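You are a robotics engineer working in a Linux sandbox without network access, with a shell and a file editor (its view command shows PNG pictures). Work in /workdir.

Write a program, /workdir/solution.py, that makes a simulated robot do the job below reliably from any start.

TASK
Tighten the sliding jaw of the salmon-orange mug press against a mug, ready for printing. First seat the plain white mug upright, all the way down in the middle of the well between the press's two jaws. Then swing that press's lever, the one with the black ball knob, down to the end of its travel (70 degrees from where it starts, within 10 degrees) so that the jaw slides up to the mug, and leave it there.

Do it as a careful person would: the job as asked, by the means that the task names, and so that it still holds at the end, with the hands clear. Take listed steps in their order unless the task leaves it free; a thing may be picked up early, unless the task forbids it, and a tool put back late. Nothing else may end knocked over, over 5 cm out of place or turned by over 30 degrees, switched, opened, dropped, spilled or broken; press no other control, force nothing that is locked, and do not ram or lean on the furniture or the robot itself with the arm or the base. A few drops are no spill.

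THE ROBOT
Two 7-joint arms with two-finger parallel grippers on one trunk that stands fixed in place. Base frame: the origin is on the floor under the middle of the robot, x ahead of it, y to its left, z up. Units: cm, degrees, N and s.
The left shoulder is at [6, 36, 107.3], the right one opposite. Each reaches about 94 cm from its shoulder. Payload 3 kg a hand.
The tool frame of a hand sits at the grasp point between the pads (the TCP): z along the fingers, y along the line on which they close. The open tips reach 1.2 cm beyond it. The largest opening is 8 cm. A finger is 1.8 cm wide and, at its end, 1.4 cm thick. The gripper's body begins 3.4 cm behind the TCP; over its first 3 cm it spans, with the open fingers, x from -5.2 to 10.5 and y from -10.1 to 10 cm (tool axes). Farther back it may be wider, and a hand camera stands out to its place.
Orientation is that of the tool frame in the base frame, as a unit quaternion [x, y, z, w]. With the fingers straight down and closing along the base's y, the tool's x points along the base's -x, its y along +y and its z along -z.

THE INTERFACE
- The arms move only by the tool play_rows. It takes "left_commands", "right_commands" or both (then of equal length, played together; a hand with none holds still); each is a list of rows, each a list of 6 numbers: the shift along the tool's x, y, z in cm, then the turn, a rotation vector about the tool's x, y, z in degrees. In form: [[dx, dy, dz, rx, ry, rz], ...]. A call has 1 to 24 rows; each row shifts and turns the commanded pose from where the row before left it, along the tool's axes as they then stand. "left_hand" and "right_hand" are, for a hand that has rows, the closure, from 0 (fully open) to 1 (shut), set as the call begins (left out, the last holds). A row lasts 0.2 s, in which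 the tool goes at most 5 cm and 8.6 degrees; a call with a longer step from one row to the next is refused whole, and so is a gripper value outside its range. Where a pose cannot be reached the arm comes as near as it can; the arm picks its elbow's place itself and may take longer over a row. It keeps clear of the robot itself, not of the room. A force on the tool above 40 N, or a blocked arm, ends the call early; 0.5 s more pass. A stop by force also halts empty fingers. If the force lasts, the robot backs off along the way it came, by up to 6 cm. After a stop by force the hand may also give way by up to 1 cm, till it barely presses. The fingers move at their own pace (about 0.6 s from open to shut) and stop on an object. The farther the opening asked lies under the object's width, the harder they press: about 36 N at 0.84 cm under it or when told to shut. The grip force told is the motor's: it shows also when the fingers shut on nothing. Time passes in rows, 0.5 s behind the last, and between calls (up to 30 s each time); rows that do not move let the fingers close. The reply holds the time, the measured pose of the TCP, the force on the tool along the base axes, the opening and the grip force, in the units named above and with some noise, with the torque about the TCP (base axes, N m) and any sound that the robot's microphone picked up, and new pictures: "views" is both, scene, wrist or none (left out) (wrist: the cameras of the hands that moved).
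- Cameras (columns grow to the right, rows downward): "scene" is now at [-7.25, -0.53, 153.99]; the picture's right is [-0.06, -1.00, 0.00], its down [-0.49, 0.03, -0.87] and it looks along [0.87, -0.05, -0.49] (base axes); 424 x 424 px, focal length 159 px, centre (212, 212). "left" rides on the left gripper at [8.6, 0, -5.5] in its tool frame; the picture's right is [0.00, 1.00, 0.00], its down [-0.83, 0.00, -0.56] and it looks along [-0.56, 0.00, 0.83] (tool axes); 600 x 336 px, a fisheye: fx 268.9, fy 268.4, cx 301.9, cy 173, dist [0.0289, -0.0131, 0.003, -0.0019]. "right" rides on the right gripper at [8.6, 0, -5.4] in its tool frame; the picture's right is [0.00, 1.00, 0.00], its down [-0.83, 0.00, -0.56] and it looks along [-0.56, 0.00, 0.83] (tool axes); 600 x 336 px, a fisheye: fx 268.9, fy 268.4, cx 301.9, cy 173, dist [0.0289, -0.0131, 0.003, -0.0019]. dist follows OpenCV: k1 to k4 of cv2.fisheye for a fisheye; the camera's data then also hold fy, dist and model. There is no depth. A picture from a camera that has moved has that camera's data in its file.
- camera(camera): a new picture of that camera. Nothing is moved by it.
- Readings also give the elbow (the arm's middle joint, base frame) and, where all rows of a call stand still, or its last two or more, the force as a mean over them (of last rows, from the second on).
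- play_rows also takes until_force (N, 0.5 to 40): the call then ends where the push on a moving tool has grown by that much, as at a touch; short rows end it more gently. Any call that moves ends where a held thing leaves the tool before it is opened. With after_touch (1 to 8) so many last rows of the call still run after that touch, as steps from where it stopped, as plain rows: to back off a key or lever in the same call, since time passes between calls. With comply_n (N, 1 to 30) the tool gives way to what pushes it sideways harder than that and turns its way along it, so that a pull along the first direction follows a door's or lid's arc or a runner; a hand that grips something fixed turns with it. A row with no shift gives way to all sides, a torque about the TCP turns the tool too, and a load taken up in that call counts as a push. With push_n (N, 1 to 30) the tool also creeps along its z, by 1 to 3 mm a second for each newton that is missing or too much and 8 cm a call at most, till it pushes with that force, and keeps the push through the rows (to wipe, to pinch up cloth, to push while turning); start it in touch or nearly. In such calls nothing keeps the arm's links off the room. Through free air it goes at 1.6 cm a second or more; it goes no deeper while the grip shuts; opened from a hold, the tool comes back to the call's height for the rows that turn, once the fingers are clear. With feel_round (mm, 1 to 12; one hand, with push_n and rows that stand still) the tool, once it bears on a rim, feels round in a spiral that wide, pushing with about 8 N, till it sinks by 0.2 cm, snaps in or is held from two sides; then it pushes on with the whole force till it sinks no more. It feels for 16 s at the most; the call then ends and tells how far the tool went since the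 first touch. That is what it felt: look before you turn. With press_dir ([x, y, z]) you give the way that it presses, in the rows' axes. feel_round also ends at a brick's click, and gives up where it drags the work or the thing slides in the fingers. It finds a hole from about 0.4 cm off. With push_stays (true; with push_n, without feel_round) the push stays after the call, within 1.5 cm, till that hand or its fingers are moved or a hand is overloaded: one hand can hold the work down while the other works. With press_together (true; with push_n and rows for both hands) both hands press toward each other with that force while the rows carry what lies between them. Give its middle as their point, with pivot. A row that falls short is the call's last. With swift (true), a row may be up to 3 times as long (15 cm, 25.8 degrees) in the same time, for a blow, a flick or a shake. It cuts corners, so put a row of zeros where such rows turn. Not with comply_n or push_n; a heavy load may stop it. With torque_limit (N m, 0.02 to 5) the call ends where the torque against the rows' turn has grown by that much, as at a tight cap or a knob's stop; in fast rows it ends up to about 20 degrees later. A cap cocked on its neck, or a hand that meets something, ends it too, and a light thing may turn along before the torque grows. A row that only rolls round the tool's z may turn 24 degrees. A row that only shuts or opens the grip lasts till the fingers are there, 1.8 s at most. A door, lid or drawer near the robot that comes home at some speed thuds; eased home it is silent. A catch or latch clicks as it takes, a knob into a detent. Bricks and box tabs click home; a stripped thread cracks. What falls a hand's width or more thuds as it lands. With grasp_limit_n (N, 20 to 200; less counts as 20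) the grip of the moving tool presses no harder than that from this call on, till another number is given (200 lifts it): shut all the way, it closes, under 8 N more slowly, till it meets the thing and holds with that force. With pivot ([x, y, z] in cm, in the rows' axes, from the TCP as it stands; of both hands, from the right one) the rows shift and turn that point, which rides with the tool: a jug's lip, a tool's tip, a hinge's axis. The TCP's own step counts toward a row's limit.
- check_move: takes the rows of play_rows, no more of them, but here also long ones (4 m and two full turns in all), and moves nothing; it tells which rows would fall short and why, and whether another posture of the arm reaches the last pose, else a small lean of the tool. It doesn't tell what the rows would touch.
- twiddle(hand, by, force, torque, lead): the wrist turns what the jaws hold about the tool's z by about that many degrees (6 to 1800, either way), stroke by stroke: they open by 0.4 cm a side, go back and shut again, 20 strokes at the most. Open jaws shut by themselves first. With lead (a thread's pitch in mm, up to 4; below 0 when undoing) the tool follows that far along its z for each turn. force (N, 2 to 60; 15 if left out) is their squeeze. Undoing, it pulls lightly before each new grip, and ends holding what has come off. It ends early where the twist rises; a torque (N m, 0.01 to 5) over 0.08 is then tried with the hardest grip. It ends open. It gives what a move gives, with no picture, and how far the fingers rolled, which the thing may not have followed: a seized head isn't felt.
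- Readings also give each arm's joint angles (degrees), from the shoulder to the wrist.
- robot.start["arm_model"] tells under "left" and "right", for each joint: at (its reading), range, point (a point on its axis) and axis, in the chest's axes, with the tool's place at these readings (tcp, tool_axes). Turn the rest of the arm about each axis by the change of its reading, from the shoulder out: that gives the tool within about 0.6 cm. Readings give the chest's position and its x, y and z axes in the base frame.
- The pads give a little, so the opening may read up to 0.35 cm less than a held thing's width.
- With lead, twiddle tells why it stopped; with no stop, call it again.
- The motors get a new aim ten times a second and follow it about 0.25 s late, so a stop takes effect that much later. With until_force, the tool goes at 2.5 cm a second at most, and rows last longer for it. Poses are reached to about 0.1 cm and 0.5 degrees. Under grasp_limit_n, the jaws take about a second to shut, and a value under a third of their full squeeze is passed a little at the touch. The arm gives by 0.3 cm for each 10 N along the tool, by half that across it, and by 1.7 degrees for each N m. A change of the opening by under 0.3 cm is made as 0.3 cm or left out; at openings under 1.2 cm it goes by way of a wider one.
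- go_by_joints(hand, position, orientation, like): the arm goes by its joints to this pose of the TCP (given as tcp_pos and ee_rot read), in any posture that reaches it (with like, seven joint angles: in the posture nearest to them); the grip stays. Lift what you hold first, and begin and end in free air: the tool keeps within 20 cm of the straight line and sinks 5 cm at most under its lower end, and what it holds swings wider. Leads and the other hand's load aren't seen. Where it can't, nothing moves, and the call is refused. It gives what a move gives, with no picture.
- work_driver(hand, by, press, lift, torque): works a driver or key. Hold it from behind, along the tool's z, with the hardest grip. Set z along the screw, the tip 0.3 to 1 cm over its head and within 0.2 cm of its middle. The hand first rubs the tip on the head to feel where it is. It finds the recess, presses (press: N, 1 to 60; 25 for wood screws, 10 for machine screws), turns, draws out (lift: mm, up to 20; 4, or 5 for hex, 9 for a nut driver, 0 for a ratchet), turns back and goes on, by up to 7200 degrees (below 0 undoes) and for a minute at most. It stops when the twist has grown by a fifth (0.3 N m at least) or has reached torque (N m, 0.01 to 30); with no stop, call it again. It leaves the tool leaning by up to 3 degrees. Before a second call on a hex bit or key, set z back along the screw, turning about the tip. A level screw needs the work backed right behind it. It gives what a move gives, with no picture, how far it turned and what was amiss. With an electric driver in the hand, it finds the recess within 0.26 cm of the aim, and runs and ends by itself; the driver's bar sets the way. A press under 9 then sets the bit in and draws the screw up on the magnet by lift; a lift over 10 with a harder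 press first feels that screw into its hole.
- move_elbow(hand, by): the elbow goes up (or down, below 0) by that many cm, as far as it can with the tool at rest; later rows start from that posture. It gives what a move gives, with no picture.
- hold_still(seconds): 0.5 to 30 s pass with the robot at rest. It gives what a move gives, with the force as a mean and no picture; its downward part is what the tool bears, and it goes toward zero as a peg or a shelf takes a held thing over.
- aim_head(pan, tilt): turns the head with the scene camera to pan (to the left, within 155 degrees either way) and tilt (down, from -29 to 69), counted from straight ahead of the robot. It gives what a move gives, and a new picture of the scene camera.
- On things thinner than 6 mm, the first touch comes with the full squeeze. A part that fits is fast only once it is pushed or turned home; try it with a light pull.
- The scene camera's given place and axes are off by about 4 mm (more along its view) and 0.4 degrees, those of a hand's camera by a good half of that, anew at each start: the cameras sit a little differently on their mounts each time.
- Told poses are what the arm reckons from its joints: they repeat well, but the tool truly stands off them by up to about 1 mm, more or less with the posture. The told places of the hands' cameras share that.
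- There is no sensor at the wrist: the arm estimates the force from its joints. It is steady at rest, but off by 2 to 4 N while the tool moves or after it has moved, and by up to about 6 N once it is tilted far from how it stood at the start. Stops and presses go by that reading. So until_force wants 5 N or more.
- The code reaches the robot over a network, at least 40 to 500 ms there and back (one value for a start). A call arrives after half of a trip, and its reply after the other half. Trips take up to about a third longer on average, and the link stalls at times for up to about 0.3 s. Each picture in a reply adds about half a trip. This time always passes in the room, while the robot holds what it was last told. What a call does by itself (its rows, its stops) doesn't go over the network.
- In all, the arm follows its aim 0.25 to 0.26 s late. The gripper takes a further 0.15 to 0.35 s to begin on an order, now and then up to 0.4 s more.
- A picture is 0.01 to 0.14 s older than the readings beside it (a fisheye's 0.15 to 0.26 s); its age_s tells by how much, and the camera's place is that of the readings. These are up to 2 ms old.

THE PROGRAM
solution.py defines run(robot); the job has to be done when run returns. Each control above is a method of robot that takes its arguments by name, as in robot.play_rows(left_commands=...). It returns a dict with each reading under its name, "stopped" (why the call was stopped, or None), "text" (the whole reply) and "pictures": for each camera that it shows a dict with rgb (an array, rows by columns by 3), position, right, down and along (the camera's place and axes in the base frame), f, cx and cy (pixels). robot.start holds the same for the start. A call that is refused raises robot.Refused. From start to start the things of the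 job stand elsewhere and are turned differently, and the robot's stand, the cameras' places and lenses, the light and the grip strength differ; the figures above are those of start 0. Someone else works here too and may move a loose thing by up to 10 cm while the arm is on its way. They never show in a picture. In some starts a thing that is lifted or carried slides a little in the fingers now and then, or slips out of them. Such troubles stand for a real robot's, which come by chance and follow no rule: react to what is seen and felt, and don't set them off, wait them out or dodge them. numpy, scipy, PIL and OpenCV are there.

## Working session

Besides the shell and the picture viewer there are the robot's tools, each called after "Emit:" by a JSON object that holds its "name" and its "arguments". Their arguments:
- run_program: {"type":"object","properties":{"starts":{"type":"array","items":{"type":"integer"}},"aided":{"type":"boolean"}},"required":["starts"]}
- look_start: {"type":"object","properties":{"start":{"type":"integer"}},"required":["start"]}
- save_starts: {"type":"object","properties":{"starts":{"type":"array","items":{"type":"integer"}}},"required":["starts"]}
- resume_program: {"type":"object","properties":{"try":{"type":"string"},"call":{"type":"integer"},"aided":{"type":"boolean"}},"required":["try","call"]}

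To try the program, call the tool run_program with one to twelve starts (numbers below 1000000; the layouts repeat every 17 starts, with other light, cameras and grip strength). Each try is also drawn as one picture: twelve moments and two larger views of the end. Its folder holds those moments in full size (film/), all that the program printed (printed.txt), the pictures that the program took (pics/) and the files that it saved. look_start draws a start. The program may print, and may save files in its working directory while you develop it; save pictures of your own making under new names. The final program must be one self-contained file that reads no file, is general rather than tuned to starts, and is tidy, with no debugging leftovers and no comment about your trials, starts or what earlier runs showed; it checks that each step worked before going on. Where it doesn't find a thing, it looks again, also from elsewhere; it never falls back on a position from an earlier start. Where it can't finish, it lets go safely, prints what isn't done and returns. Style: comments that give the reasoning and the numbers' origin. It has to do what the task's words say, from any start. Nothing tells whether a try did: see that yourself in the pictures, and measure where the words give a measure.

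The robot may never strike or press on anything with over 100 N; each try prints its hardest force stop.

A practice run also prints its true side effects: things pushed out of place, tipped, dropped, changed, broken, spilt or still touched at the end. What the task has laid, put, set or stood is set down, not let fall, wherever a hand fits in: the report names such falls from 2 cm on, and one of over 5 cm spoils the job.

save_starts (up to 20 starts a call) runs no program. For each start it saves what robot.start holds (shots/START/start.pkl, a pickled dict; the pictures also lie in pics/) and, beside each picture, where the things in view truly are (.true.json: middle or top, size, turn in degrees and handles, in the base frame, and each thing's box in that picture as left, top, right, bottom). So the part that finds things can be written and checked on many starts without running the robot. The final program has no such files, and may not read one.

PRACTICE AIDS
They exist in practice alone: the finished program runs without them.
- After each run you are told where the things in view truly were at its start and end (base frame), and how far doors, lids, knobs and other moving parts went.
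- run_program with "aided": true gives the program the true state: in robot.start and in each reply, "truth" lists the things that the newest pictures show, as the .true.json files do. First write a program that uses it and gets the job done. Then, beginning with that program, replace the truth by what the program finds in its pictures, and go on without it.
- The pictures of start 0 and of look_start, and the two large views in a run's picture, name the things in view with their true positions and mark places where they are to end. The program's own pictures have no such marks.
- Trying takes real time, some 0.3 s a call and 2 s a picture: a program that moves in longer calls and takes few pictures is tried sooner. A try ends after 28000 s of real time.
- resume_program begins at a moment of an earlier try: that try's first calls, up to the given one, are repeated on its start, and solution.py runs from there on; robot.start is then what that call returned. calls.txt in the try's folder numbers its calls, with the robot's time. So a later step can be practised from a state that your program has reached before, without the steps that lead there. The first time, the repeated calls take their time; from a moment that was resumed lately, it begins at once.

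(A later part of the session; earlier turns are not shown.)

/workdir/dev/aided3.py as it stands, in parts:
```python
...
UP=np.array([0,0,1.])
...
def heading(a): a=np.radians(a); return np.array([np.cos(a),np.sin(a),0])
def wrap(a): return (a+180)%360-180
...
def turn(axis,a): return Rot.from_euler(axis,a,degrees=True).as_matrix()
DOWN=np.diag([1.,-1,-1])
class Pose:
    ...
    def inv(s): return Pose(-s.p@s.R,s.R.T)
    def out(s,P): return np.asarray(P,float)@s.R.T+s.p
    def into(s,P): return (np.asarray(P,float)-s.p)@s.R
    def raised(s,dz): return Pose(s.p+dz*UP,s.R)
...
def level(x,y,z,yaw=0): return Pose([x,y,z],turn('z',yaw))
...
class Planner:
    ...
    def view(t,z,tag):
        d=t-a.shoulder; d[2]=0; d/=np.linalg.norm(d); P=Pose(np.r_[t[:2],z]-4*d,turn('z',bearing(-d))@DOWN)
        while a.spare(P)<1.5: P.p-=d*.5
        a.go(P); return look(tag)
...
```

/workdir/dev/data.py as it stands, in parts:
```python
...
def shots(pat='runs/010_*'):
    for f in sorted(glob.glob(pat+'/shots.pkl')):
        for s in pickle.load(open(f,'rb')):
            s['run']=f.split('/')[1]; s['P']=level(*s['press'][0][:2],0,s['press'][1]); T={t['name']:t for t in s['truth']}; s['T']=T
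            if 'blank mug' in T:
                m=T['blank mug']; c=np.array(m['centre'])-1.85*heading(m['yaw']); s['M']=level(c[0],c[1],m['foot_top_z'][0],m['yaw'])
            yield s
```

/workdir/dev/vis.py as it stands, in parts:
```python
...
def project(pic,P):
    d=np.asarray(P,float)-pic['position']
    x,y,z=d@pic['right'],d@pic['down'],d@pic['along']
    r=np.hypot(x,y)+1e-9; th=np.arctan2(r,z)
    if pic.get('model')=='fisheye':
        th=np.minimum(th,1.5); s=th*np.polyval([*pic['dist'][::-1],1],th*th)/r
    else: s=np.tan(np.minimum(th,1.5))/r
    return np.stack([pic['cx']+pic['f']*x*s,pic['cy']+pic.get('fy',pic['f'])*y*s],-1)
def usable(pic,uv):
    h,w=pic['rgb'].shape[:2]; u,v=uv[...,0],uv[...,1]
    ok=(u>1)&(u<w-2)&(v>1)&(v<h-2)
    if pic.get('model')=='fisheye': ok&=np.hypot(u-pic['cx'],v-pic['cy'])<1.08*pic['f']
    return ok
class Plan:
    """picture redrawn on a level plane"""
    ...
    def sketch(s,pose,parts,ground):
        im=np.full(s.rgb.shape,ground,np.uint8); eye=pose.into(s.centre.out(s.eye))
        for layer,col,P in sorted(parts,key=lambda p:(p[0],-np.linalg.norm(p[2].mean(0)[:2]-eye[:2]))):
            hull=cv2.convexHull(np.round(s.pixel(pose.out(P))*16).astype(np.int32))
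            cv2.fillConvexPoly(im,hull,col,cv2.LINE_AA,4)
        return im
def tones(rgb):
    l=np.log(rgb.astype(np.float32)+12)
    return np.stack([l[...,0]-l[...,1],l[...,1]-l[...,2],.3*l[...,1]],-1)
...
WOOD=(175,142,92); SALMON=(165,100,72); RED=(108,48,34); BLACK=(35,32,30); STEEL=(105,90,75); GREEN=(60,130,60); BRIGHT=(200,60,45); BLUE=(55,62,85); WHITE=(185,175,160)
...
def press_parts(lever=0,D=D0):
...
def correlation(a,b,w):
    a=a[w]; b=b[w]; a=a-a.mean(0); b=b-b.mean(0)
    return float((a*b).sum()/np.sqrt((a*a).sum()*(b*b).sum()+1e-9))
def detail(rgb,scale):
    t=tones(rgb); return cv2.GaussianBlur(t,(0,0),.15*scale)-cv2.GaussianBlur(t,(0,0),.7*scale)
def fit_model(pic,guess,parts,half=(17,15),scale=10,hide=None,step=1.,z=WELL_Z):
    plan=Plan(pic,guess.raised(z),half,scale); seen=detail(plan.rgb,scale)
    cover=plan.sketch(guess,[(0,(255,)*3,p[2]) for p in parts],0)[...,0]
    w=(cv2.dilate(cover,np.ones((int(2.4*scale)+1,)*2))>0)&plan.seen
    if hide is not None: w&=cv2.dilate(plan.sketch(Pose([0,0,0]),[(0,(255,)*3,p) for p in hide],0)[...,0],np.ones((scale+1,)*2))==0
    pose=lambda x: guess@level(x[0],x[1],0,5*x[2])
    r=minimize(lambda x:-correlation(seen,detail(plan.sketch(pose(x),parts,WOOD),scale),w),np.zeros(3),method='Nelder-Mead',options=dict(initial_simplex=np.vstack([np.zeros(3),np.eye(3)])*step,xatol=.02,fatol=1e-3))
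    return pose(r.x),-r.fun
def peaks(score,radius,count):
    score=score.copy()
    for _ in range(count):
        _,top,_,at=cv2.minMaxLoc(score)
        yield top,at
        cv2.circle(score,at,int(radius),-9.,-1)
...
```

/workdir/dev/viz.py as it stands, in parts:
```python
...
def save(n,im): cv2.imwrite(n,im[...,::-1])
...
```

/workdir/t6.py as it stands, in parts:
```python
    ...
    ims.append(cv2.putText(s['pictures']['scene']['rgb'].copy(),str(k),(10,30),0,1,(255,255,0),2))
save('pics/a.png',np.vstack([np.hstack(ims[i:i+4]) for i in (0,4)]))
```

```bash
cd /workdir; cat > t4.py <<'E'
from dev.data import *
from dev.viz import save
import sys
S=[s for s in shots(sys.argv[1])]
pick=[s for s in S if s['tag'] in sys.argv[2].split(',')][:9]
ims=[cv2.putText(s['pic']['rgb'].copy(),s['run'][4:]+' '+s['tag'],(10,30),0,1,(255,255,0),2) for s in pick]
while len(ims)%3: ims.append(ims[0]*0)
save('pics/a.png',np.vstack([np.hstack(ims[i:i+3]) for i in range(0,len(ims),3)]))
E
python t4.py runs/012_start19 v1,v2,over,pre,down,lift,turned,above,freed
python - <<'E'
import re
s=open('/workdir/dev/vis.py').read()
s=s[:s.index('def fit_model')]+'''def fit_model(pic,guess,parts,half=(17,15),scale=8,hide=None,step=.7,z=WELL_Z,n=4):
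    plan=Plan(pic,guess.raised(z),half,scale); seen=detail(plan.rgb,scale)
    cover=plan.sketch(guess,[(0,(255,)*3,p[2]) for p in parts],0)[...,0]
    w=(cv2.dilate(cover,np.ones((int(2.4*scale)+1,)*2))>0)&plan.seen
    if hide is not None: w&=cv2.dilate(plan.sketch(Pose([0,0,0]),[(0,(255,)*3,p) for p in hide],0)[...,0],np.ones((scale+1,)*2))==0
    pose=lambda x: guess@level(x[0],x[1],x[3] if n==4 else 0,5*x[2])
    r=minimize(lambda x:-correlation(seen,detail(plan.sketch(pose(x),parts,WOOD),scale),w),np.zeros(n),method='Nelder-Mead',options=dict(initial_simplex=np.vstack([np.zeros(n),np.eye(n)])*step,xatol=.02,fatol=1e-3))
    return pose(r.x),-r.fun
'''+s[s.index('def peaks'):]
open('/workdir/dev/vis.py','w').write(s)
E
cat > t5.py <<'E'
from dev.data import *
import time
F={}
for s in shots('runs/012_*'):
    if s['tag'] not in('v1','v2'): continue
    P=s['P']; g=P
    for k in range(2): g,c=fit_model(s['pic'],g,press_parts(),step=.4)
    F[s['tag']]=(g,s['R'],c)
    if s['tag']=='v2':
        m=np.mean([f[0].p for f in F.values()],0)*[1,1,0]; d=np.mean([f[1].T@(m-f[0].p) for f in F.values()],0)
        print(s['run'],'err',P.into(m).round(2)[:2],'yaw',[round(wrap(f[0].yaw-P.yaw),1) for f in F.values()],'z',[round(f[0].p[2],2) for f in F.values()],'delta',d.round(2),[round(f[2],2) for f in F.values()])
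E
python t5.py
```

```text
012_start18 err [-0.01  0.01] yaw [np.float64(-0.1), np.float64(0.1)] z [np.float64(0.53), np.float64(0.32)] delta [-0.44 -0.04  0.42] [np.float64(0.66), np.float64(0.58)]
012_start19 err [ 0.06 -0.08] yaw [np.float64(0.2), np.float64(-0.0)] z [np.float64(0.69), np.float64(0.53)] delta [-0.35  0.1   0.61] [np.float64(0.67), np.float64(0.58)]
012_start22 err [-0.12  0.03] yaw [np.float64(0.1), np.float64(0.4)] z [np.float64(0.73), np.float64(0.69)] delta [-0.47  0.33  0.71] [np.float64(0.65), np.float64(0.59)]
012_start23 err [0.17 0.05] yaw [np.float64(0.3), np.float64(0.2)] z [np.float64(0.99), np.float64(0.92)] delta [-0.05  0.02  0.95] [np.float64(0.66), np.float64(0.56)]
012_start24 err [-0.08 -0.26] yaw [np.float64(0.2), np.float64(0.1)] z [np.float64(0.96), np.float64(0.74)] delta [-0.35 -0.06  0.85] [np.float64(0.64), np.float64(0.57)]
012_start26 err [-0.04  0.02] yaw [np.float64(-0.2), np.float64(0.1)] z [np.float64(0.7), np.float64(0.56)] delta [-0.32  0.1   0.63] [np.float64(0.66), np.float64(0.57)]
012_start27 err [0.01 0.02] yaw [np.float64(-0.2), np.float64(0.1)] z [np.float64(0.5), np.float64(0.44)] delta [0.25 0.11 0.47] [np.float64(0.66), np.float64(0.55)]
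012_start28 err [-0.06 -0.16] yaw [np.float64(0.5), np.float64(0.6)] z [np.float64(0.24), np.float64(0.15)] delta [-0.2  -0.2   0.19] [np.float64(0.66), np.float64(0.56)]
```

View /workdir/pics/a.png

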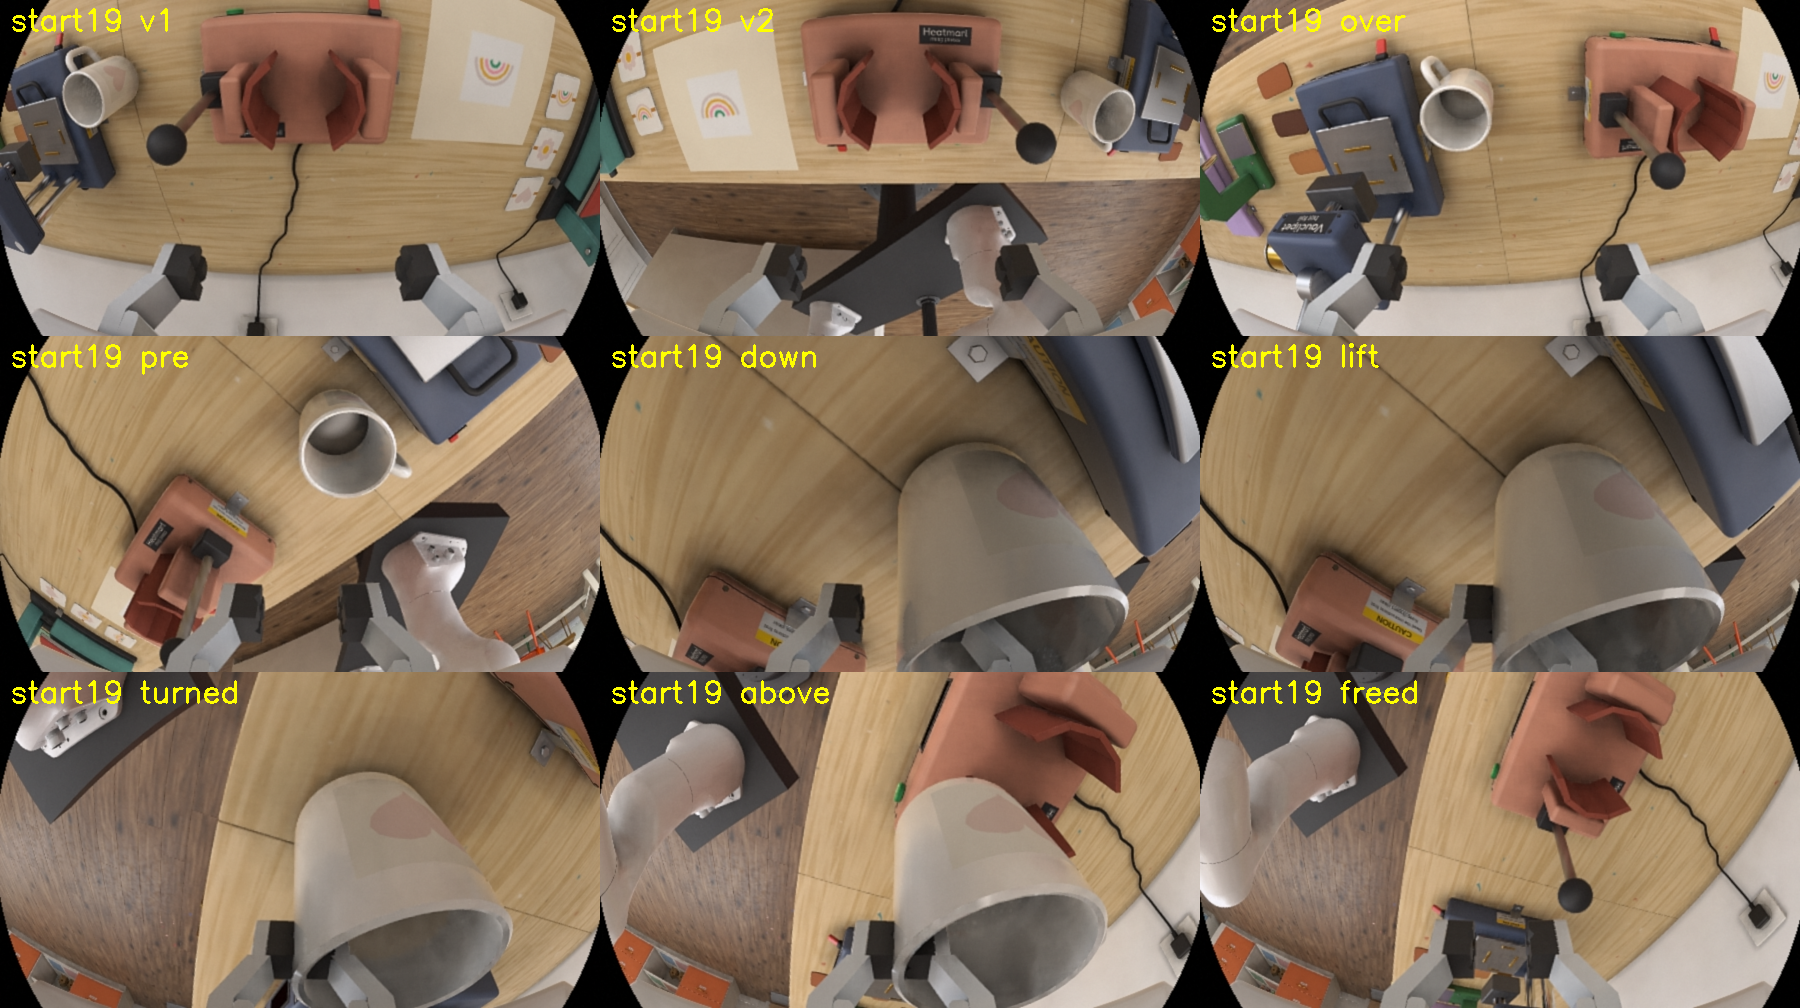

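```bash
cd /workdir; cat > t8.py <<'E'
from dev.data import *
from dev.viz import save
import copy,pickle,sys
S=[s for s in shots('runs/012_*') if s['tag'] in('v1','v2','over')]
S+=[s for s in shots('runs/010_*') if s['tag'] in('press','over')]
sc=8
for s in S:
    s['plan']=pl=Plan(s['pic'],s['P'].raised(WELL_Z),(17,15),sc); s['seen']=detail(pl.rgb,sc)
    cover=pl.sketch(s['P'],[(0,(255,)*3,p[2]) for p in press_parts()],0)[...,0]
    s['w']=(cv2.dilate(cover,np.ones((int(2.4*sc)+1,)*2))>0)&pl.seen
runs=sorted({s['run'] for s in S}); X={r:np.zeros(6) for r in runs}
def sc1(s,x,parts):
    c=s['pic']['position']; Rm=s['R']@Rot.from_rotvec(x[3:],degrees=True).as_matrix()@s['R'].T
    W=Pose(c+s['R']@x[:3]-Rm@c,Rm)   # told camera -> true camera
    return correlation(s['seen'],detail(s['plan'].sketch(W.inv()@s['P'],parts,WOOD),sc),s['w'])
D=dict(D0)
for it in range(4):
    parts=press_parts(0,D)
    for r in runs:
        ss=[s for s in S if s['run']==r]
        f=lambda x:-sum(sc1(s,x,parts) for s in ss)+.004*(x@x)/.06
        X[r]=minimize(f,X[r],method='Nelder-Mead',options=dict(initial_simplex=X[r]+np.vstack([np.zeros(6),np.eye(6)])*.3,xatol=.02,fatol=1e-3)).x
    m=np.mean(list(X.values()),0); print('mean',m.round(2),'sd',np.std(list(X.values()),0).round(2))
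    if it<3:
        for r in runs: X[r]-=m
    tot=lambda D:(lambda p:np.mean([sc1(s,X[s['run']],p) for s in S]))(press_parts(0,D))
    best=tot(D)
    for k in D:
        st=3 if k=='ang' else .12
        for sg in(1,-1):
            ok=False
            while True:
                E=dict(D); E[k]=round(E[k]+sg*st,2); t=tot(E)
                if t>best: best,D,ok=t,E,True
                else: break
            if ok: break
    print(round(best,3),D,flush=True)
pickle.dump((X,D),open('dev/cal.pkl','wb'))
for r in runs: print(r,X[r].round(2))
ims=[]
for s in S[:3]:
    x=X[s['run']]; c=s['pic']['position']; Rm=s['R']@Rot.from_rotvec(x[3:],degrees=True).as_matrix()@s['R'].T; W=Pose(c+s['R']@x[:3]-Rm@c,Rm)
    pl=Plan(s['pic'],s['P'].raised(WELL_Z),(19,14),16); ims.append(np.vstack([pl.rgb,pl.sketch(W.inv()@s['P'],press_parts(0,D),WOOD)]))
save('pics/a.png',np.hstack(ims))
E
time python t8.py
```

```text
mean [-0.05  0.09  0.26  0.   -0.11 -0.01] sd [0.2  0.13 0.22 0.11 0.13 0.2 ]
0.641 {'u0': -10.74, 'u1': 12.74, 'v': 8.22, 'rb': 0.6, 'ri': 4.74, 'ro': 4.58, 'ang': 61, 'off': 1.55, 'top': 102.5, 'p0': -7.34, 'p1': -5.02, 'pv': 3.22, 'pt': 101.96, 's0': 6.52, 's1': 8.54, 'sv': 2.92, 'b0': 9.8, 'b1': 12.2, 'bv': 1.74, 'bt': 96.92, 'ball': 1.48, 'bz': 108.98, 'bu': 11}
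mean [-0.02  0.06  0.02  0.04 -0.04  0.02] sd [0.2  0.14 0.21 0.08 0.1  0.19]
0.659 {'u0': -10.74, 'u1': 12.74, 'v': 8.34, 'rb': 0.84, 'ri': 4.86, 'ro': 4.46, 'ang': 61, 'off': 1.55, 'top': 102.38, 'p0': -7.34, 'p1': -5.14, 'pv': 3.34, 'pt': 101.96, 's0': 6.52, 's1': 8.54, 'sv': 2.92, 'b0': 9.8, 'b1': 12.2, 'bv': 1.86, 'bt': 96.68, 'ball': 1.48, 'bz': 108.98, 'bu': 11}
mean [-0.03  0.05  0.02  0.04  0.    0.03] sd [0.21 0.14 0.2  0.08 0.07 0.19]
0.66 {'u0': -10.86, 'u1': 12.86, 'v': 8.34, 'rb': 0.84, 'ri': 4.86, 'ro': 4.46, 'ang': 61, 'off': 1.55, 'top': 102.38, 'p0': -7.34, 'p1': -5.14, 'pv': 3.34, 'pt': 101.96, 's0': 6.52, 's1': 8.54, 'sv': 2.92, 'b0': 9.8, 'b1': 12.2, 'bv': 1.86, 'bt': 96.8, 'ball': 1.48, 'bz': 108.98, 'bu': 11}
mean [-0.03  0.05  0.01  0.03 -0.    0.01] sd [0.22 0.13 0.21 0.09 0.08 0.19]
0.666 {'u0': -10.86, 'u1': 12.86, 'v': 8.34, 'rb': 0.84, 'ri': 4.86, 'ro': 4.46, 'ang': 61, 'off': 1.55, 'top': 102.38, 'p0': -7.34, 'p1': -5.14, 'pv': 3.34, 'pt': 101.96, 's0': 6.52, 's1': 8.54, 'sv': 2.92, 'b0': 9.8, 'b1': 12.2, 'bv': 1.86, 'bt': 96.68, 'ball': 1.48, 'bz': 108.98, 'bu': 11}
010_start0 [-0.26 -0.03 -0.07  0.03 -0.12  0.35]
010_start13 [ 0.08  0.12 -0.28  0.    0.11 -0.02]
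010_start14 [ 0.26 -0.05 -0.11  0.23 -0.01  0.02]
010_start3 [-0.32  0.02  0.13 -0.    0.03  0.28]
010_start4 [-0.   -0.13 -0.11  0.01  0.08  0.11]
010_start8 [-0.    0.36  0.19  0.11  0.07 -0.14]
012_start18 [-0.18 -0.02 -0.14  0.05 -0.08 -0.2 ]
012_start19 [-0.07  0.09  0.09 -0.05 -0.17 -0.03]
012_start22 [-0.21  0.27  0.18 -0.03 -0.04 -0.  ]
012_start23 [ 0.2  -0.04  0.32 -0.15  0.04 -0.04]
012_start24 [-0.27  0.01  0.35  0.12  0.03  0.07]
012_start26 [-0.08  0.07  0.09  0.02 -0.05 -0.2 ]
012_start27 [ 0.47  0.07 -0.06  0.01  0.05 -0.32]
012_start28 [-0.03 -0.12 -0.41  0.1   0.03  0.27]
real	4m58.405s
user	4m58.214s
sys	0m0.227s
```

View /workdir/pics/a.png

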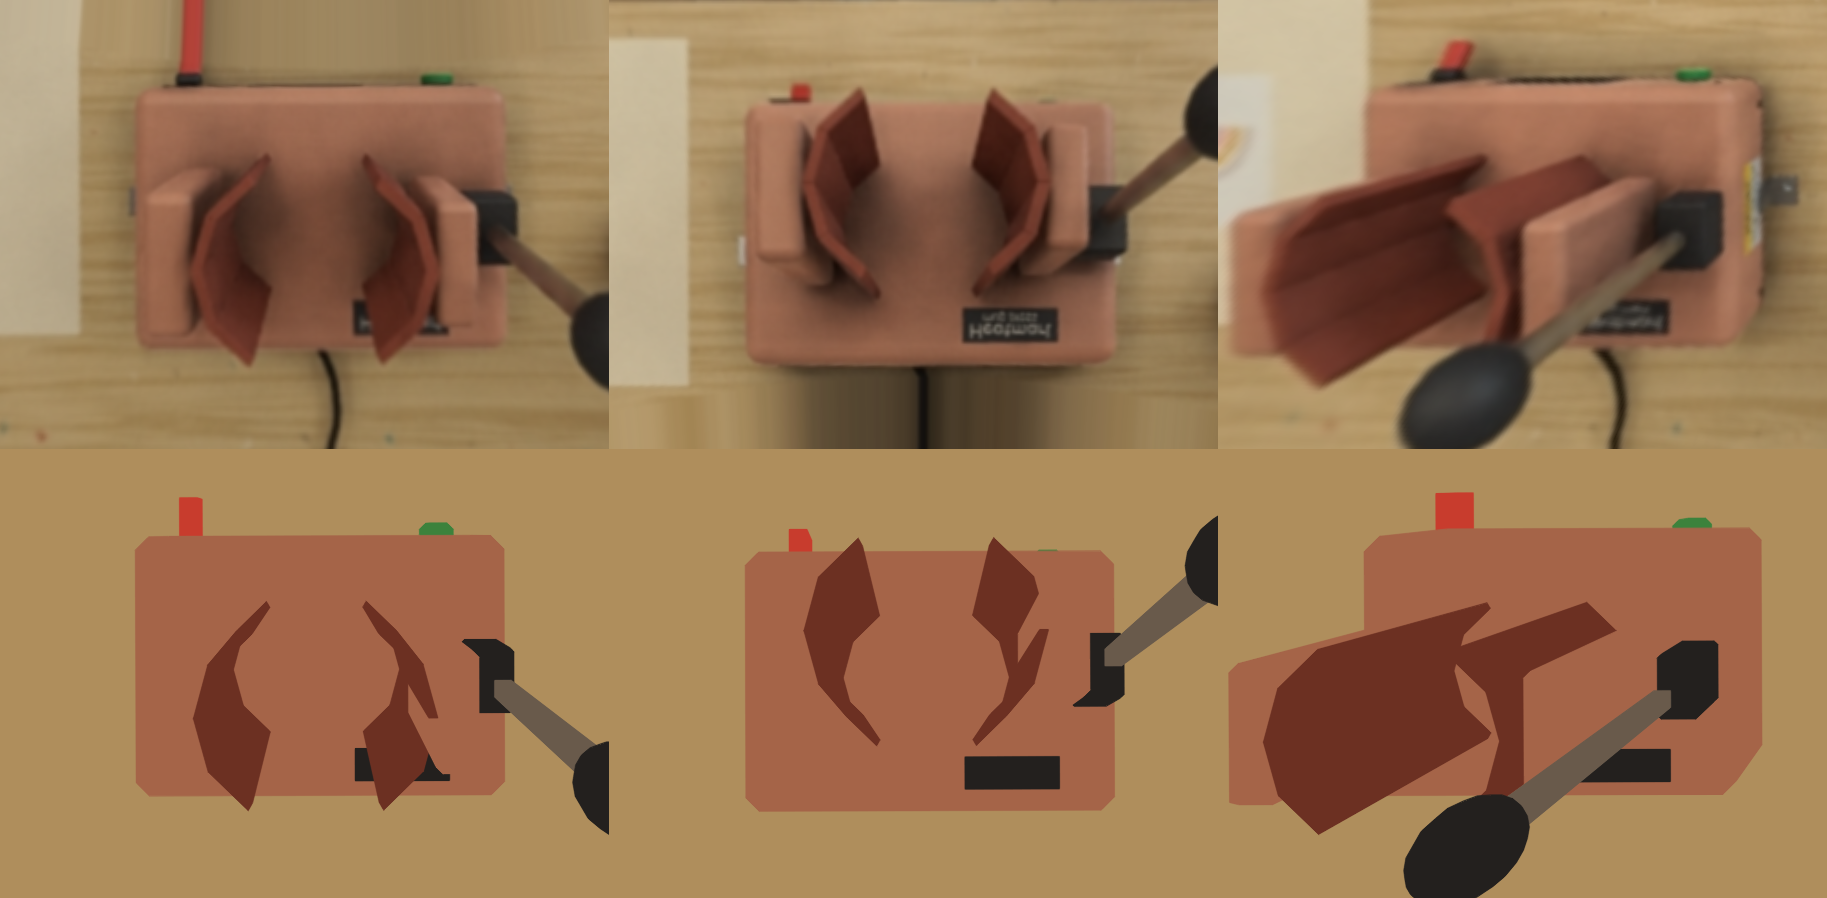

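```bash
cd /workdir; cat > dev/vis2.py <<'E'
import itertools
import numpy as np, cv2
from scipy.optimize import minimize
from scipy.spatial.transform import Rotation as Rot
from dev.aided2 import Pose, level, heading, turn, wrap, bearing, UP, DOWN
from dev.vis import project, usable, tones, box, SPHERE, peaks, correlation
BENCH=88.; WELL_Z=94.; MUG_R=4.1; MUG_H=9.5
WOOD=(175,142,92); SALMON=(165,100,72); RED=(108,48,34); BLACK=(35,32,30); STEEL=(105,90,75); GREEN=(60,130,60); BRIGHT=(200,60,45); BLUE=(55,62,85)
def press_parts(lever=0):
    slide=lever*2.05/70
    parts=[(0,SALMON,box(-10.85,12.85,-8.3,8.3,88,94,.8)),(1,BLACK,box(3.2,9.1,5,7,94,94)),
       (-1,BRIGHT,box(-8.6,-7.4,-11,-8,89.6,91)),(-1,GREEN,box(8,10,-9.2,-8,90,92,.4)),
       (2,SALMON,box(-7.3,-5.1,-3.3,3.3,94,102,.3)),(2,SALMON,box(6.5-slide,8.5-slide,-2.9,2.9,94,102,.3)),
       (2,BLACK,box(9.8,12.2,-1.8,1.8,94,97,.2))]
    for side,off in((-1,0),(1,1.55-slide)):
        for k in range(-2,2):
            parts.append((2,RED,np.array([side*r*heading(30.5*j)+[off,0,z] for r in(4.45,4.9) for j in(k,k+1) for z in(94,102.4)])))
    arm=Pose([11,0,96.5],turn('x',lever))
    parts+=[(3,STEEL,arm.out(box(-.45,.45,-.45,.45,.6,11))),(4,BLACK,arm.out(SPHERE*1.55+12.2*UP))]
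    return parts
RING=np.array([heading(a) for a in range(0,360,10)])
WALL=(172,160,140); RIM=(215,205,190); INSIDE=(150,142,128)
HANDLE=np.array([(4.1,0,7.9),(5.8,0,7.9),(7.0,0,6.9),(7.2,0,5.4),(6.7,0,3.6),(5.5,0,2.7),(4.1,0,2.4)])
def mug_parts(ro=4.1,ri=3.7,h=9.5,zb=.2,handle=True):
    parts=[(1,WALL,np.vstack([RING*ro+zb*UP,RING*ro+h*UP])),(2,RIM,RING*ro+h*UP),(3,INSIDE,RING*ri+h*UP)]
    if handle: parts+=[(0,RIM,np.vstack([SPHERE[::3]*.6+a,SPHERE[::3]*.6+b])) for a,b in zip(HANDLE,HANDLE[1:])]
    return parts
class View:
    def __init__(s,pic,centre,half,scale):
        s.centre=centre; s.scale=scale; s.eye=centre.into(pic['position']); s.half=half
        g=np.arange(-half*scale,half*scale+1)/scale; g=np.meshgrid(g,g)
        uv=project(pic,centre.out(np.stack([*g,0*g[0]],-1))).astype(np.float32)
        s.rgb=cv2.remap(cv2.GaussianBlur(pic['rgb'],(0,0),.7),uv,None,cv2.INTER_LINEAR,borderMode=cv2.BORDER_REPLICATE); s.seen=usable(pic,uv)
        if 'fingers' in pic: s.seen&=~s.cover(Pose([0,0,0]),[(0,0,p) for p in pic['fingers']],0)
    def pixel(s,P):
        d=s.centre.into(P)-s.eye
        return (s.eye[:2]-d[...,:2]*s.eye[2]/np.minimum(d[...,2:],-1)+s.half)*s.scale
    def place(s,col,row): return s.centre.out([col/s.scale-s.half,row/s.scale-s.half,0])
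    def sketch(s,pose,parts,ground=WOOD):
        im=np.full(s.rgb.shape,ground,np.uint8); eye=pose.into(s.centre.out(s.eye))
        for layer,col,P in sorted(parts,key=lambda p:(p[0],-abs(p[2][:,0].mean()-eye[0]))):
            hull=cv2.convexHull(np.round(s.pixel(pose.out(P))*16).astype(np.int32))
            cv2.fillConvexPoly(im,hull,col,cv2.LINE_AA,4)
        return im
    def cover(s,pose,parts,margin):
        im=s.sketch(pose,[(0,(255,)*3,p[2]) for p in parts],0)[...,0]
        return cv2.distanceTransform(np.uint8(im==0),cv2.DIST_L2,3)<=margin*s.scale
def facing(pic,p):
    z=pic['position']-p; z=z/np.linalg.norm(z); x=np.cross(pic['down'],z); x/=np.linalg.norm(x)
    return Pose(p,np.column_stack([x,np.cross(z,x),z]))
def detail(rgb,fine,broad,cap=.04):
    t=tones(rgb); d=cv2.GaussianBlur(t,(0,0),fine)-cv2.GaussianBlur(t,(0,0),broad)
    return d/np.sqrt((d*d).sum(-1,keepdims=True)+cap*cap)
def fingers(hand,gap):
    return [hand.out(box(-1.3,1.3,s*(gap/2-.3),s*(gap/2+w),z0,z1)) for s in(1,-1) for w,z0,z1 in((1.9,-1.5,1.5),(3.2,-3,-.8))]
def fit(view,model,n,step,fine=1.2,broad=5,margin=1.2):
    seen=detail(view.rgb,fine,broad); w=view.cover(*model(np.zeros(n)),margin)&view.seen
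    r=minimize(lambda x:-correlation(seen,detail(view.sketch(*model(x)),fine,broad),w),np.zeros(n),method='Nelder-Mead',options=dict(initial_simplex=np.vstack([np.zeros(n),np.eye(n)])*step,xatol=.02,fatol=1e-3))
    return r.x,-r.fun
def fit_press(pic,g):
    parts=press_parts()
    for scale in(3,8):
        v=View(pic,facing(pic,g.out([1,0,96])),19,scale)
        pose=lambda x,g=g:g@level(*x[:3],5*x[3])
        x,c=fit(v,lambda x:(pose(x),parts),4,3/scale); g=pose(x)
    return g,c
E
cat > dev/data2.py <<'E'
import pickle, glob, os, numpy as np
from dev.vis2 import *
from dev.data import shots as raw
def shots(pat='runs/012_*'):
    X=pickle.load(open('dev/cal.pkl','rb'))[0]
    for s in raw(pat):
        s['hand']=Pose(s['p'],s['R']); s['pic']['fingers']=fingers(s['hand'],s['gap']); s['told']=s['pic']['position'].copy()
        if s['run'] in X: s['pic']['position']=s['pic']['position']+s['R']@X[s['run']][:3]
        yield s
E
cat > t5.py <<'E'
from dev.data2 import *
import time
F={}; rng=np.random.default_rng(0)
for s in shots('runs/012_*'):
    if s['tag'] not in('v1','v2'): continue
    P=s['P']; g=P@level(*rng.uniform(-1.5,1.5,2),0,rng.uniform(-5,5)); s['pic']['position']=s['told']; t=time.time()
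    g,c=fit_press(s['pic'],g)
    F[s['tag']]=(g,s['R'],c)
    if s['tag']=='v2':
        m=np.mean([f[0].p for f in F.values()],0)*[1,1,0]; d=np.mean([f[1].T@(m-f[0].p) for f in F.values()],0)
        print(s['run'],'err',P.into(m).round(2)[:2],'yaw',np.round([wrap(f[0].yaw-P.yaw) for f in F.values()],1),'z',np.round([f[0].p[2] for f in F.values()],2),'delta',d.round(2),np.round([f[2] for f in F.values()],2),round(time.time()-t,1))
E
python t5.py
cat > t9.py <<'E'
from dev.data2 import *
from dev.viz import save
import time
rng=np.random.default_rng(0); parts=mug_parts(); ims=[]
for s in list(shots('runs/012_*'))+list(shots('runs/010_*')):
    if s['tag'] not in('v1','over','pre','left'): continue
    M=s['M']; g=M@level(*rng.uniform(-.7,.7,2),0,rng.uniform(-8,8)); pic=s['pic']
    for scale in(5,12):
        v=View(pic,facing(pic,g.out([0,0,6])),11,scale)
        pose=lambda x,g=g:g@level(*x[:2],0,10*x[2])
        x,c=fit(v,lambda x:(pose(x),parts),3,3/scale); g=pose(x)
    d=s['hand'].R.T@(g.p-M.p)
    print(s['run'],s['tag'],d[:2].round(2),round(wrap(g.yaw-M.yaw),1),round(c,2))
    if s['tag']!='v1': ims.append(np.vstack([v.rgb,v.sketch(g,parts)]))
save('pics/a.png',np.vstack([np.hstack(ims[i:i+7]) for i in(0,7)]))
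E
python t9.py
```

```text
012_start18 err [0.01 0.08] yaw [-0.  -0.5] z [0.1  0.09] delta [-0.32 -0.03  0.09] [0.67 0.63] 0.6
012_start19 err [ 0.08 -0.03] yaw [ 0.3 -0.2] z [0.18 0.18] delta [-0.18  0.09  0.18] [0.67 0.63] 0.5
012_start22 err [-0.11  0.02] yaw [ 0.6 -0.1] z [0.34 0.33] delta [-0.34  0.35  0.33] [0.67 0.62] 0.5
012_start23 err [0.18 0.06] yaw [ 0.4 -0.1] z [0.62 0.57] delta [ 0.12 -0.    0.59] [0.67 0.61] 0.5
012_start24 err [-0.07 -0.2 ] yaw [ 0.3 -0.3] z [0.54 0.45] delta [-0.22 -0.04  0.49] [0.65 0.59] 0.6
012_start26 err [-0.    0.05] yaw [ 0.2 -0.3] z [0.27 0.24] delta [-0.2   0.11  0.26] [0.66 0.6 ] 0.5
012_start27 err [0.05 0.04] yaw [-0.1 -0.3] z [0.08 0.11] delta [0.42 0.11 0.09] [0.67 0.6 ] 0.6
012_start28 err [-0.03 -0.14] yaw [0.7 0.4] z [-0.29 -0.25] delta [-0.04 -0.22 -0.27] [0.67 0.59] 0.6
012_start18 v1 [ 0.03 -0.1 ] -1.9 0.49
012_start18 over [-0.  -0.1] -0.7 0.8
012_start18 pre [0.07 0.03] -0.7 0.69
012_start19 v1 [ 0.11 -0.09] -3.0 0.29
012_start19 over [ 0.12 -0.11] -0.1 0.67
012_start19 pre [0.02 0.16] -0.2 0.64
012_start22 v1 [-0.04  0.05] 0.2 0.33
012_start22 over [-0.05  0.05] 0.6 0.58
012_start22 pre [ 0.03 -0.04] 0.4 0.46
012_start22 left [ 0.11 -0.05] 0.1 0.74
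012_start22 pre [0.02 0.05] 0.1 0.75
012_start23 v1 [-0.19 -0.44] -0.3 0.39
012_start23 over [-0.07 -0.29] 0.2 0.7
012_start23 pre [-0.24 -0.17] -0.2 0.55
012_start24 v1 [0.02 0.13] 0.4 0.64
012_start24 over [0.   0.06] 0.3 0.67
012_start24 pre [-0.09 -0.12] 0.0 0.69
012_start26 v1 [ 0.05 -0.01] 1.1 0.68
012_start26 over [ 0.04 -0.01] -0.1 0.71
012_start26 pre [ 0.03 -0.05] -0.4 0.73
012_start27 v1 [ 0.1  -0.03] 0.7 0.7
012_start27 over [-0.06 -0.07] 0.5 0.77
012_start27 pre [-0.   -0.04] -0.1 0.75
012_start28 v1 [-0.09  0.09] 1.1 0.64
012_start28 over [-0.03  0.03] 0.0 0.69
012_start28 pre [-0.04  0.03] 0.2 0.7
010_start0 over [0.2  0.03] 0.2 0.52
010_start0 pre [0.23 0.02] 0.3 0.34
010_start13 over [-0.12 -0.01] 0.3 0.65
010_start13 pre [ 0.04 -0.11] 0.6 0.64
010_start13 left [-0.02 -0.07] 0.3 0.75
010_start13 pre [0.06 0.06] 0.1 0.63
010_start14 over [0.1  0.13] 0.3 0.42
010_start14 pre [-0.1   0.07] -0.1 0.37
010_start14 left [-0.09  0.12] -0.2 0.66
010_start14 pre [0.01 0.08] -0.0 0.73
010_start3 over [0.15 0.09] 0.2 0.65
010_start3 pre [-0.11  0.11] 0.6 0.61
010_start3 left [-0.06  0.11] 1.0 0.69
010_start3 pre [-0.17 -0.02] 0.3 0.57
010_start4 over [ 0.04 -0.07] -1.6 0.74
010_start4 pre [-0.08  0.15] 0.4 0.67
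010_start4 left [-0.07  0.14] -0.2 0.76
010_start4 pre [-0.22 -0.23] -0.9 0.63
010_start8 over [0.08 0.  ] 0.0 0.45
010_start8 pre [-0.1  -0.07] -0.4 0.39
```

View /workdir/pics/a.png

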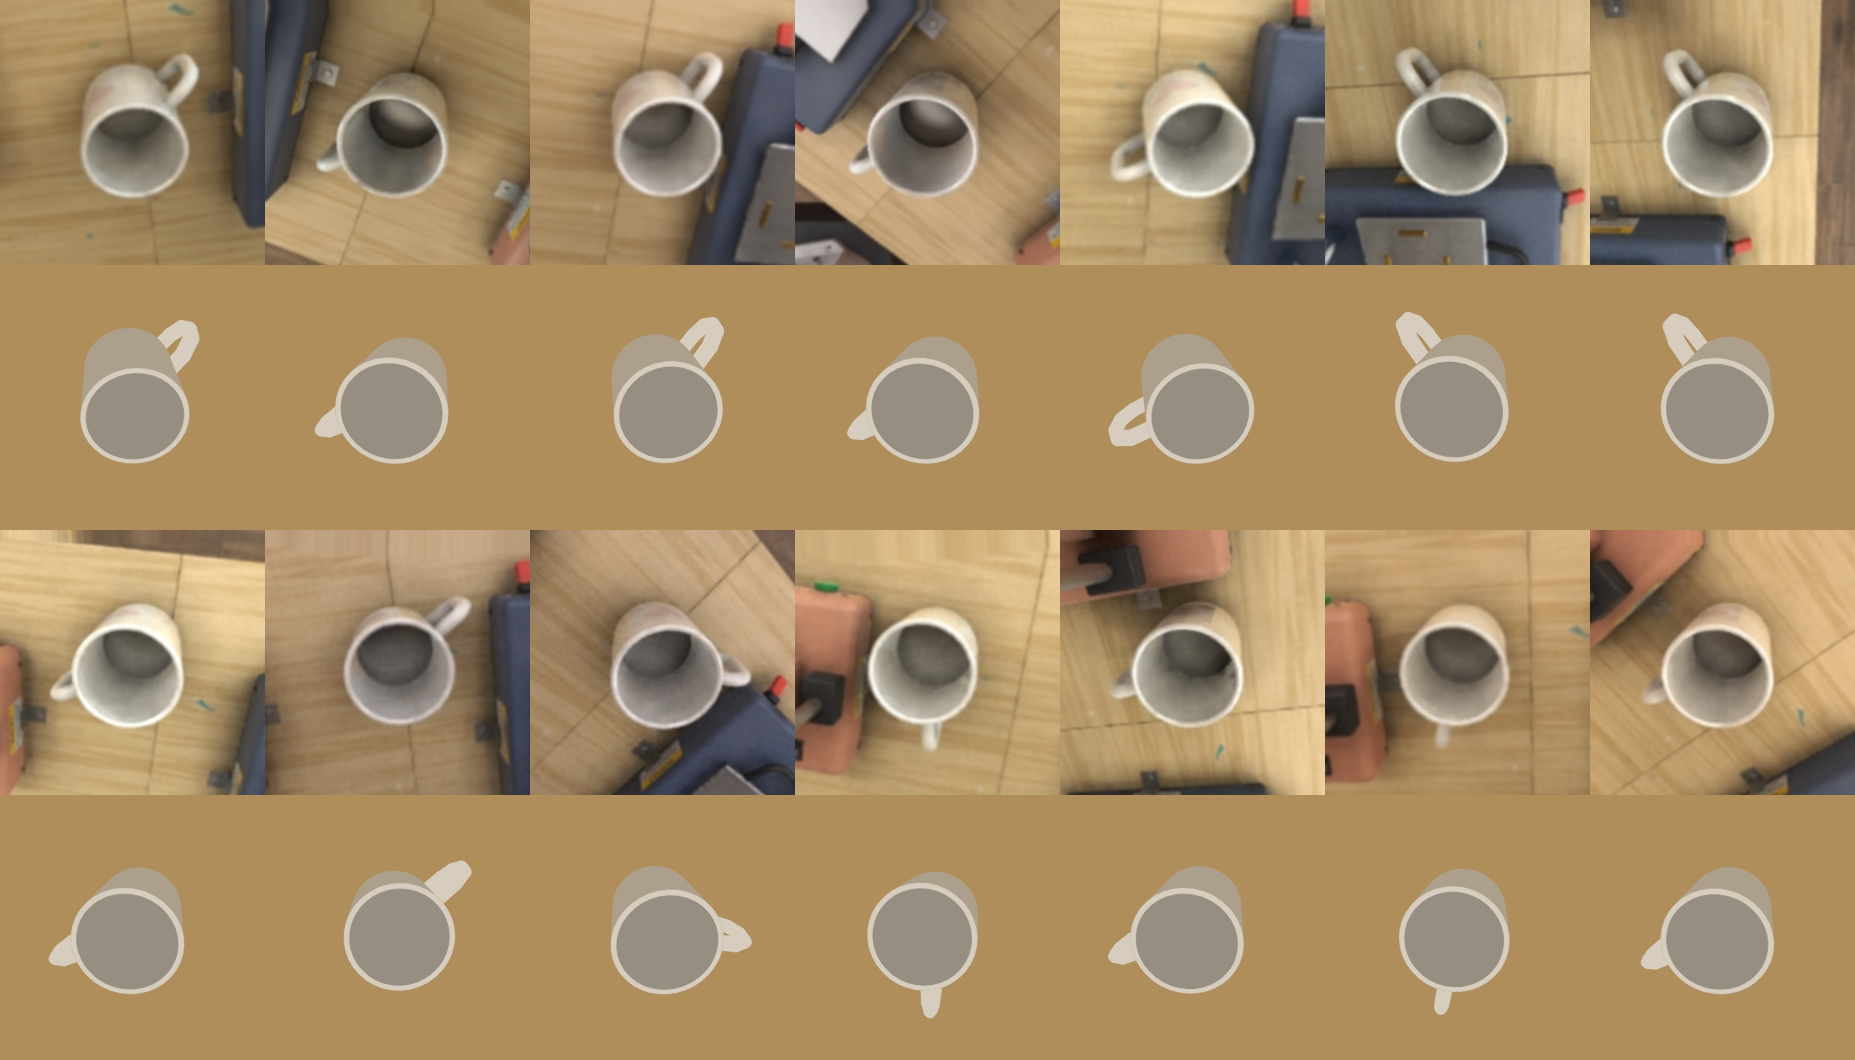

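```bash
cd /workdir; cat >> dev/vis2.py <<'E'
PLATE=(135,130,122); DARK=(62,58,52)
def foil_parts():
    return [(0,BLUE,box(-9,9,-10.5,16,88,93.4,.8)),(-1,BRIGHT,box(-6.6,-5.4,-13.3,-10,89.6,91)),(1,PLATE,box(-6,6,-5.5,6,93.4,95)),
      (2,STEEL,box(-4,-2.4,10,11.6,93.4,106)),(2,STEEL,box(2.4,4,10,11.6,93.4,106)),(3,DARK,box(-3.5,3.5,-2.5,2.5,100,104)),(4,BLUE,box(-5.5,5.5,1.5,14.5,106,112,.6))]
E
cat > t10.py <<'E'
from dev.data2 import *
from dev.viz import save
ims=[]
S=[s for s in shots('runs/012_*') if s['tag'] in('v1','v2','over','pre')]
for s in [S[i] for i in(0,1,2,3,6,10,14,15)]:
    F=s['P']@level(46,1,0); pic=s['pic']
    v=View(pic,facing(pic,F.out([0,3,98])),22,10)
    a=v.rgb.copy(); a[~v.seen]//=2
    b=v.sketch(F,foil_parts()); e=cv2.Canny(b,30,60)>0; a[e]=(0,255,0)
    ims.append(a)
save('pics/a.png',np.vstack([np.hstack(ims[i:i+4]) for i in(0,4)]))
E
python t10.py
```

```text
(no output)
```

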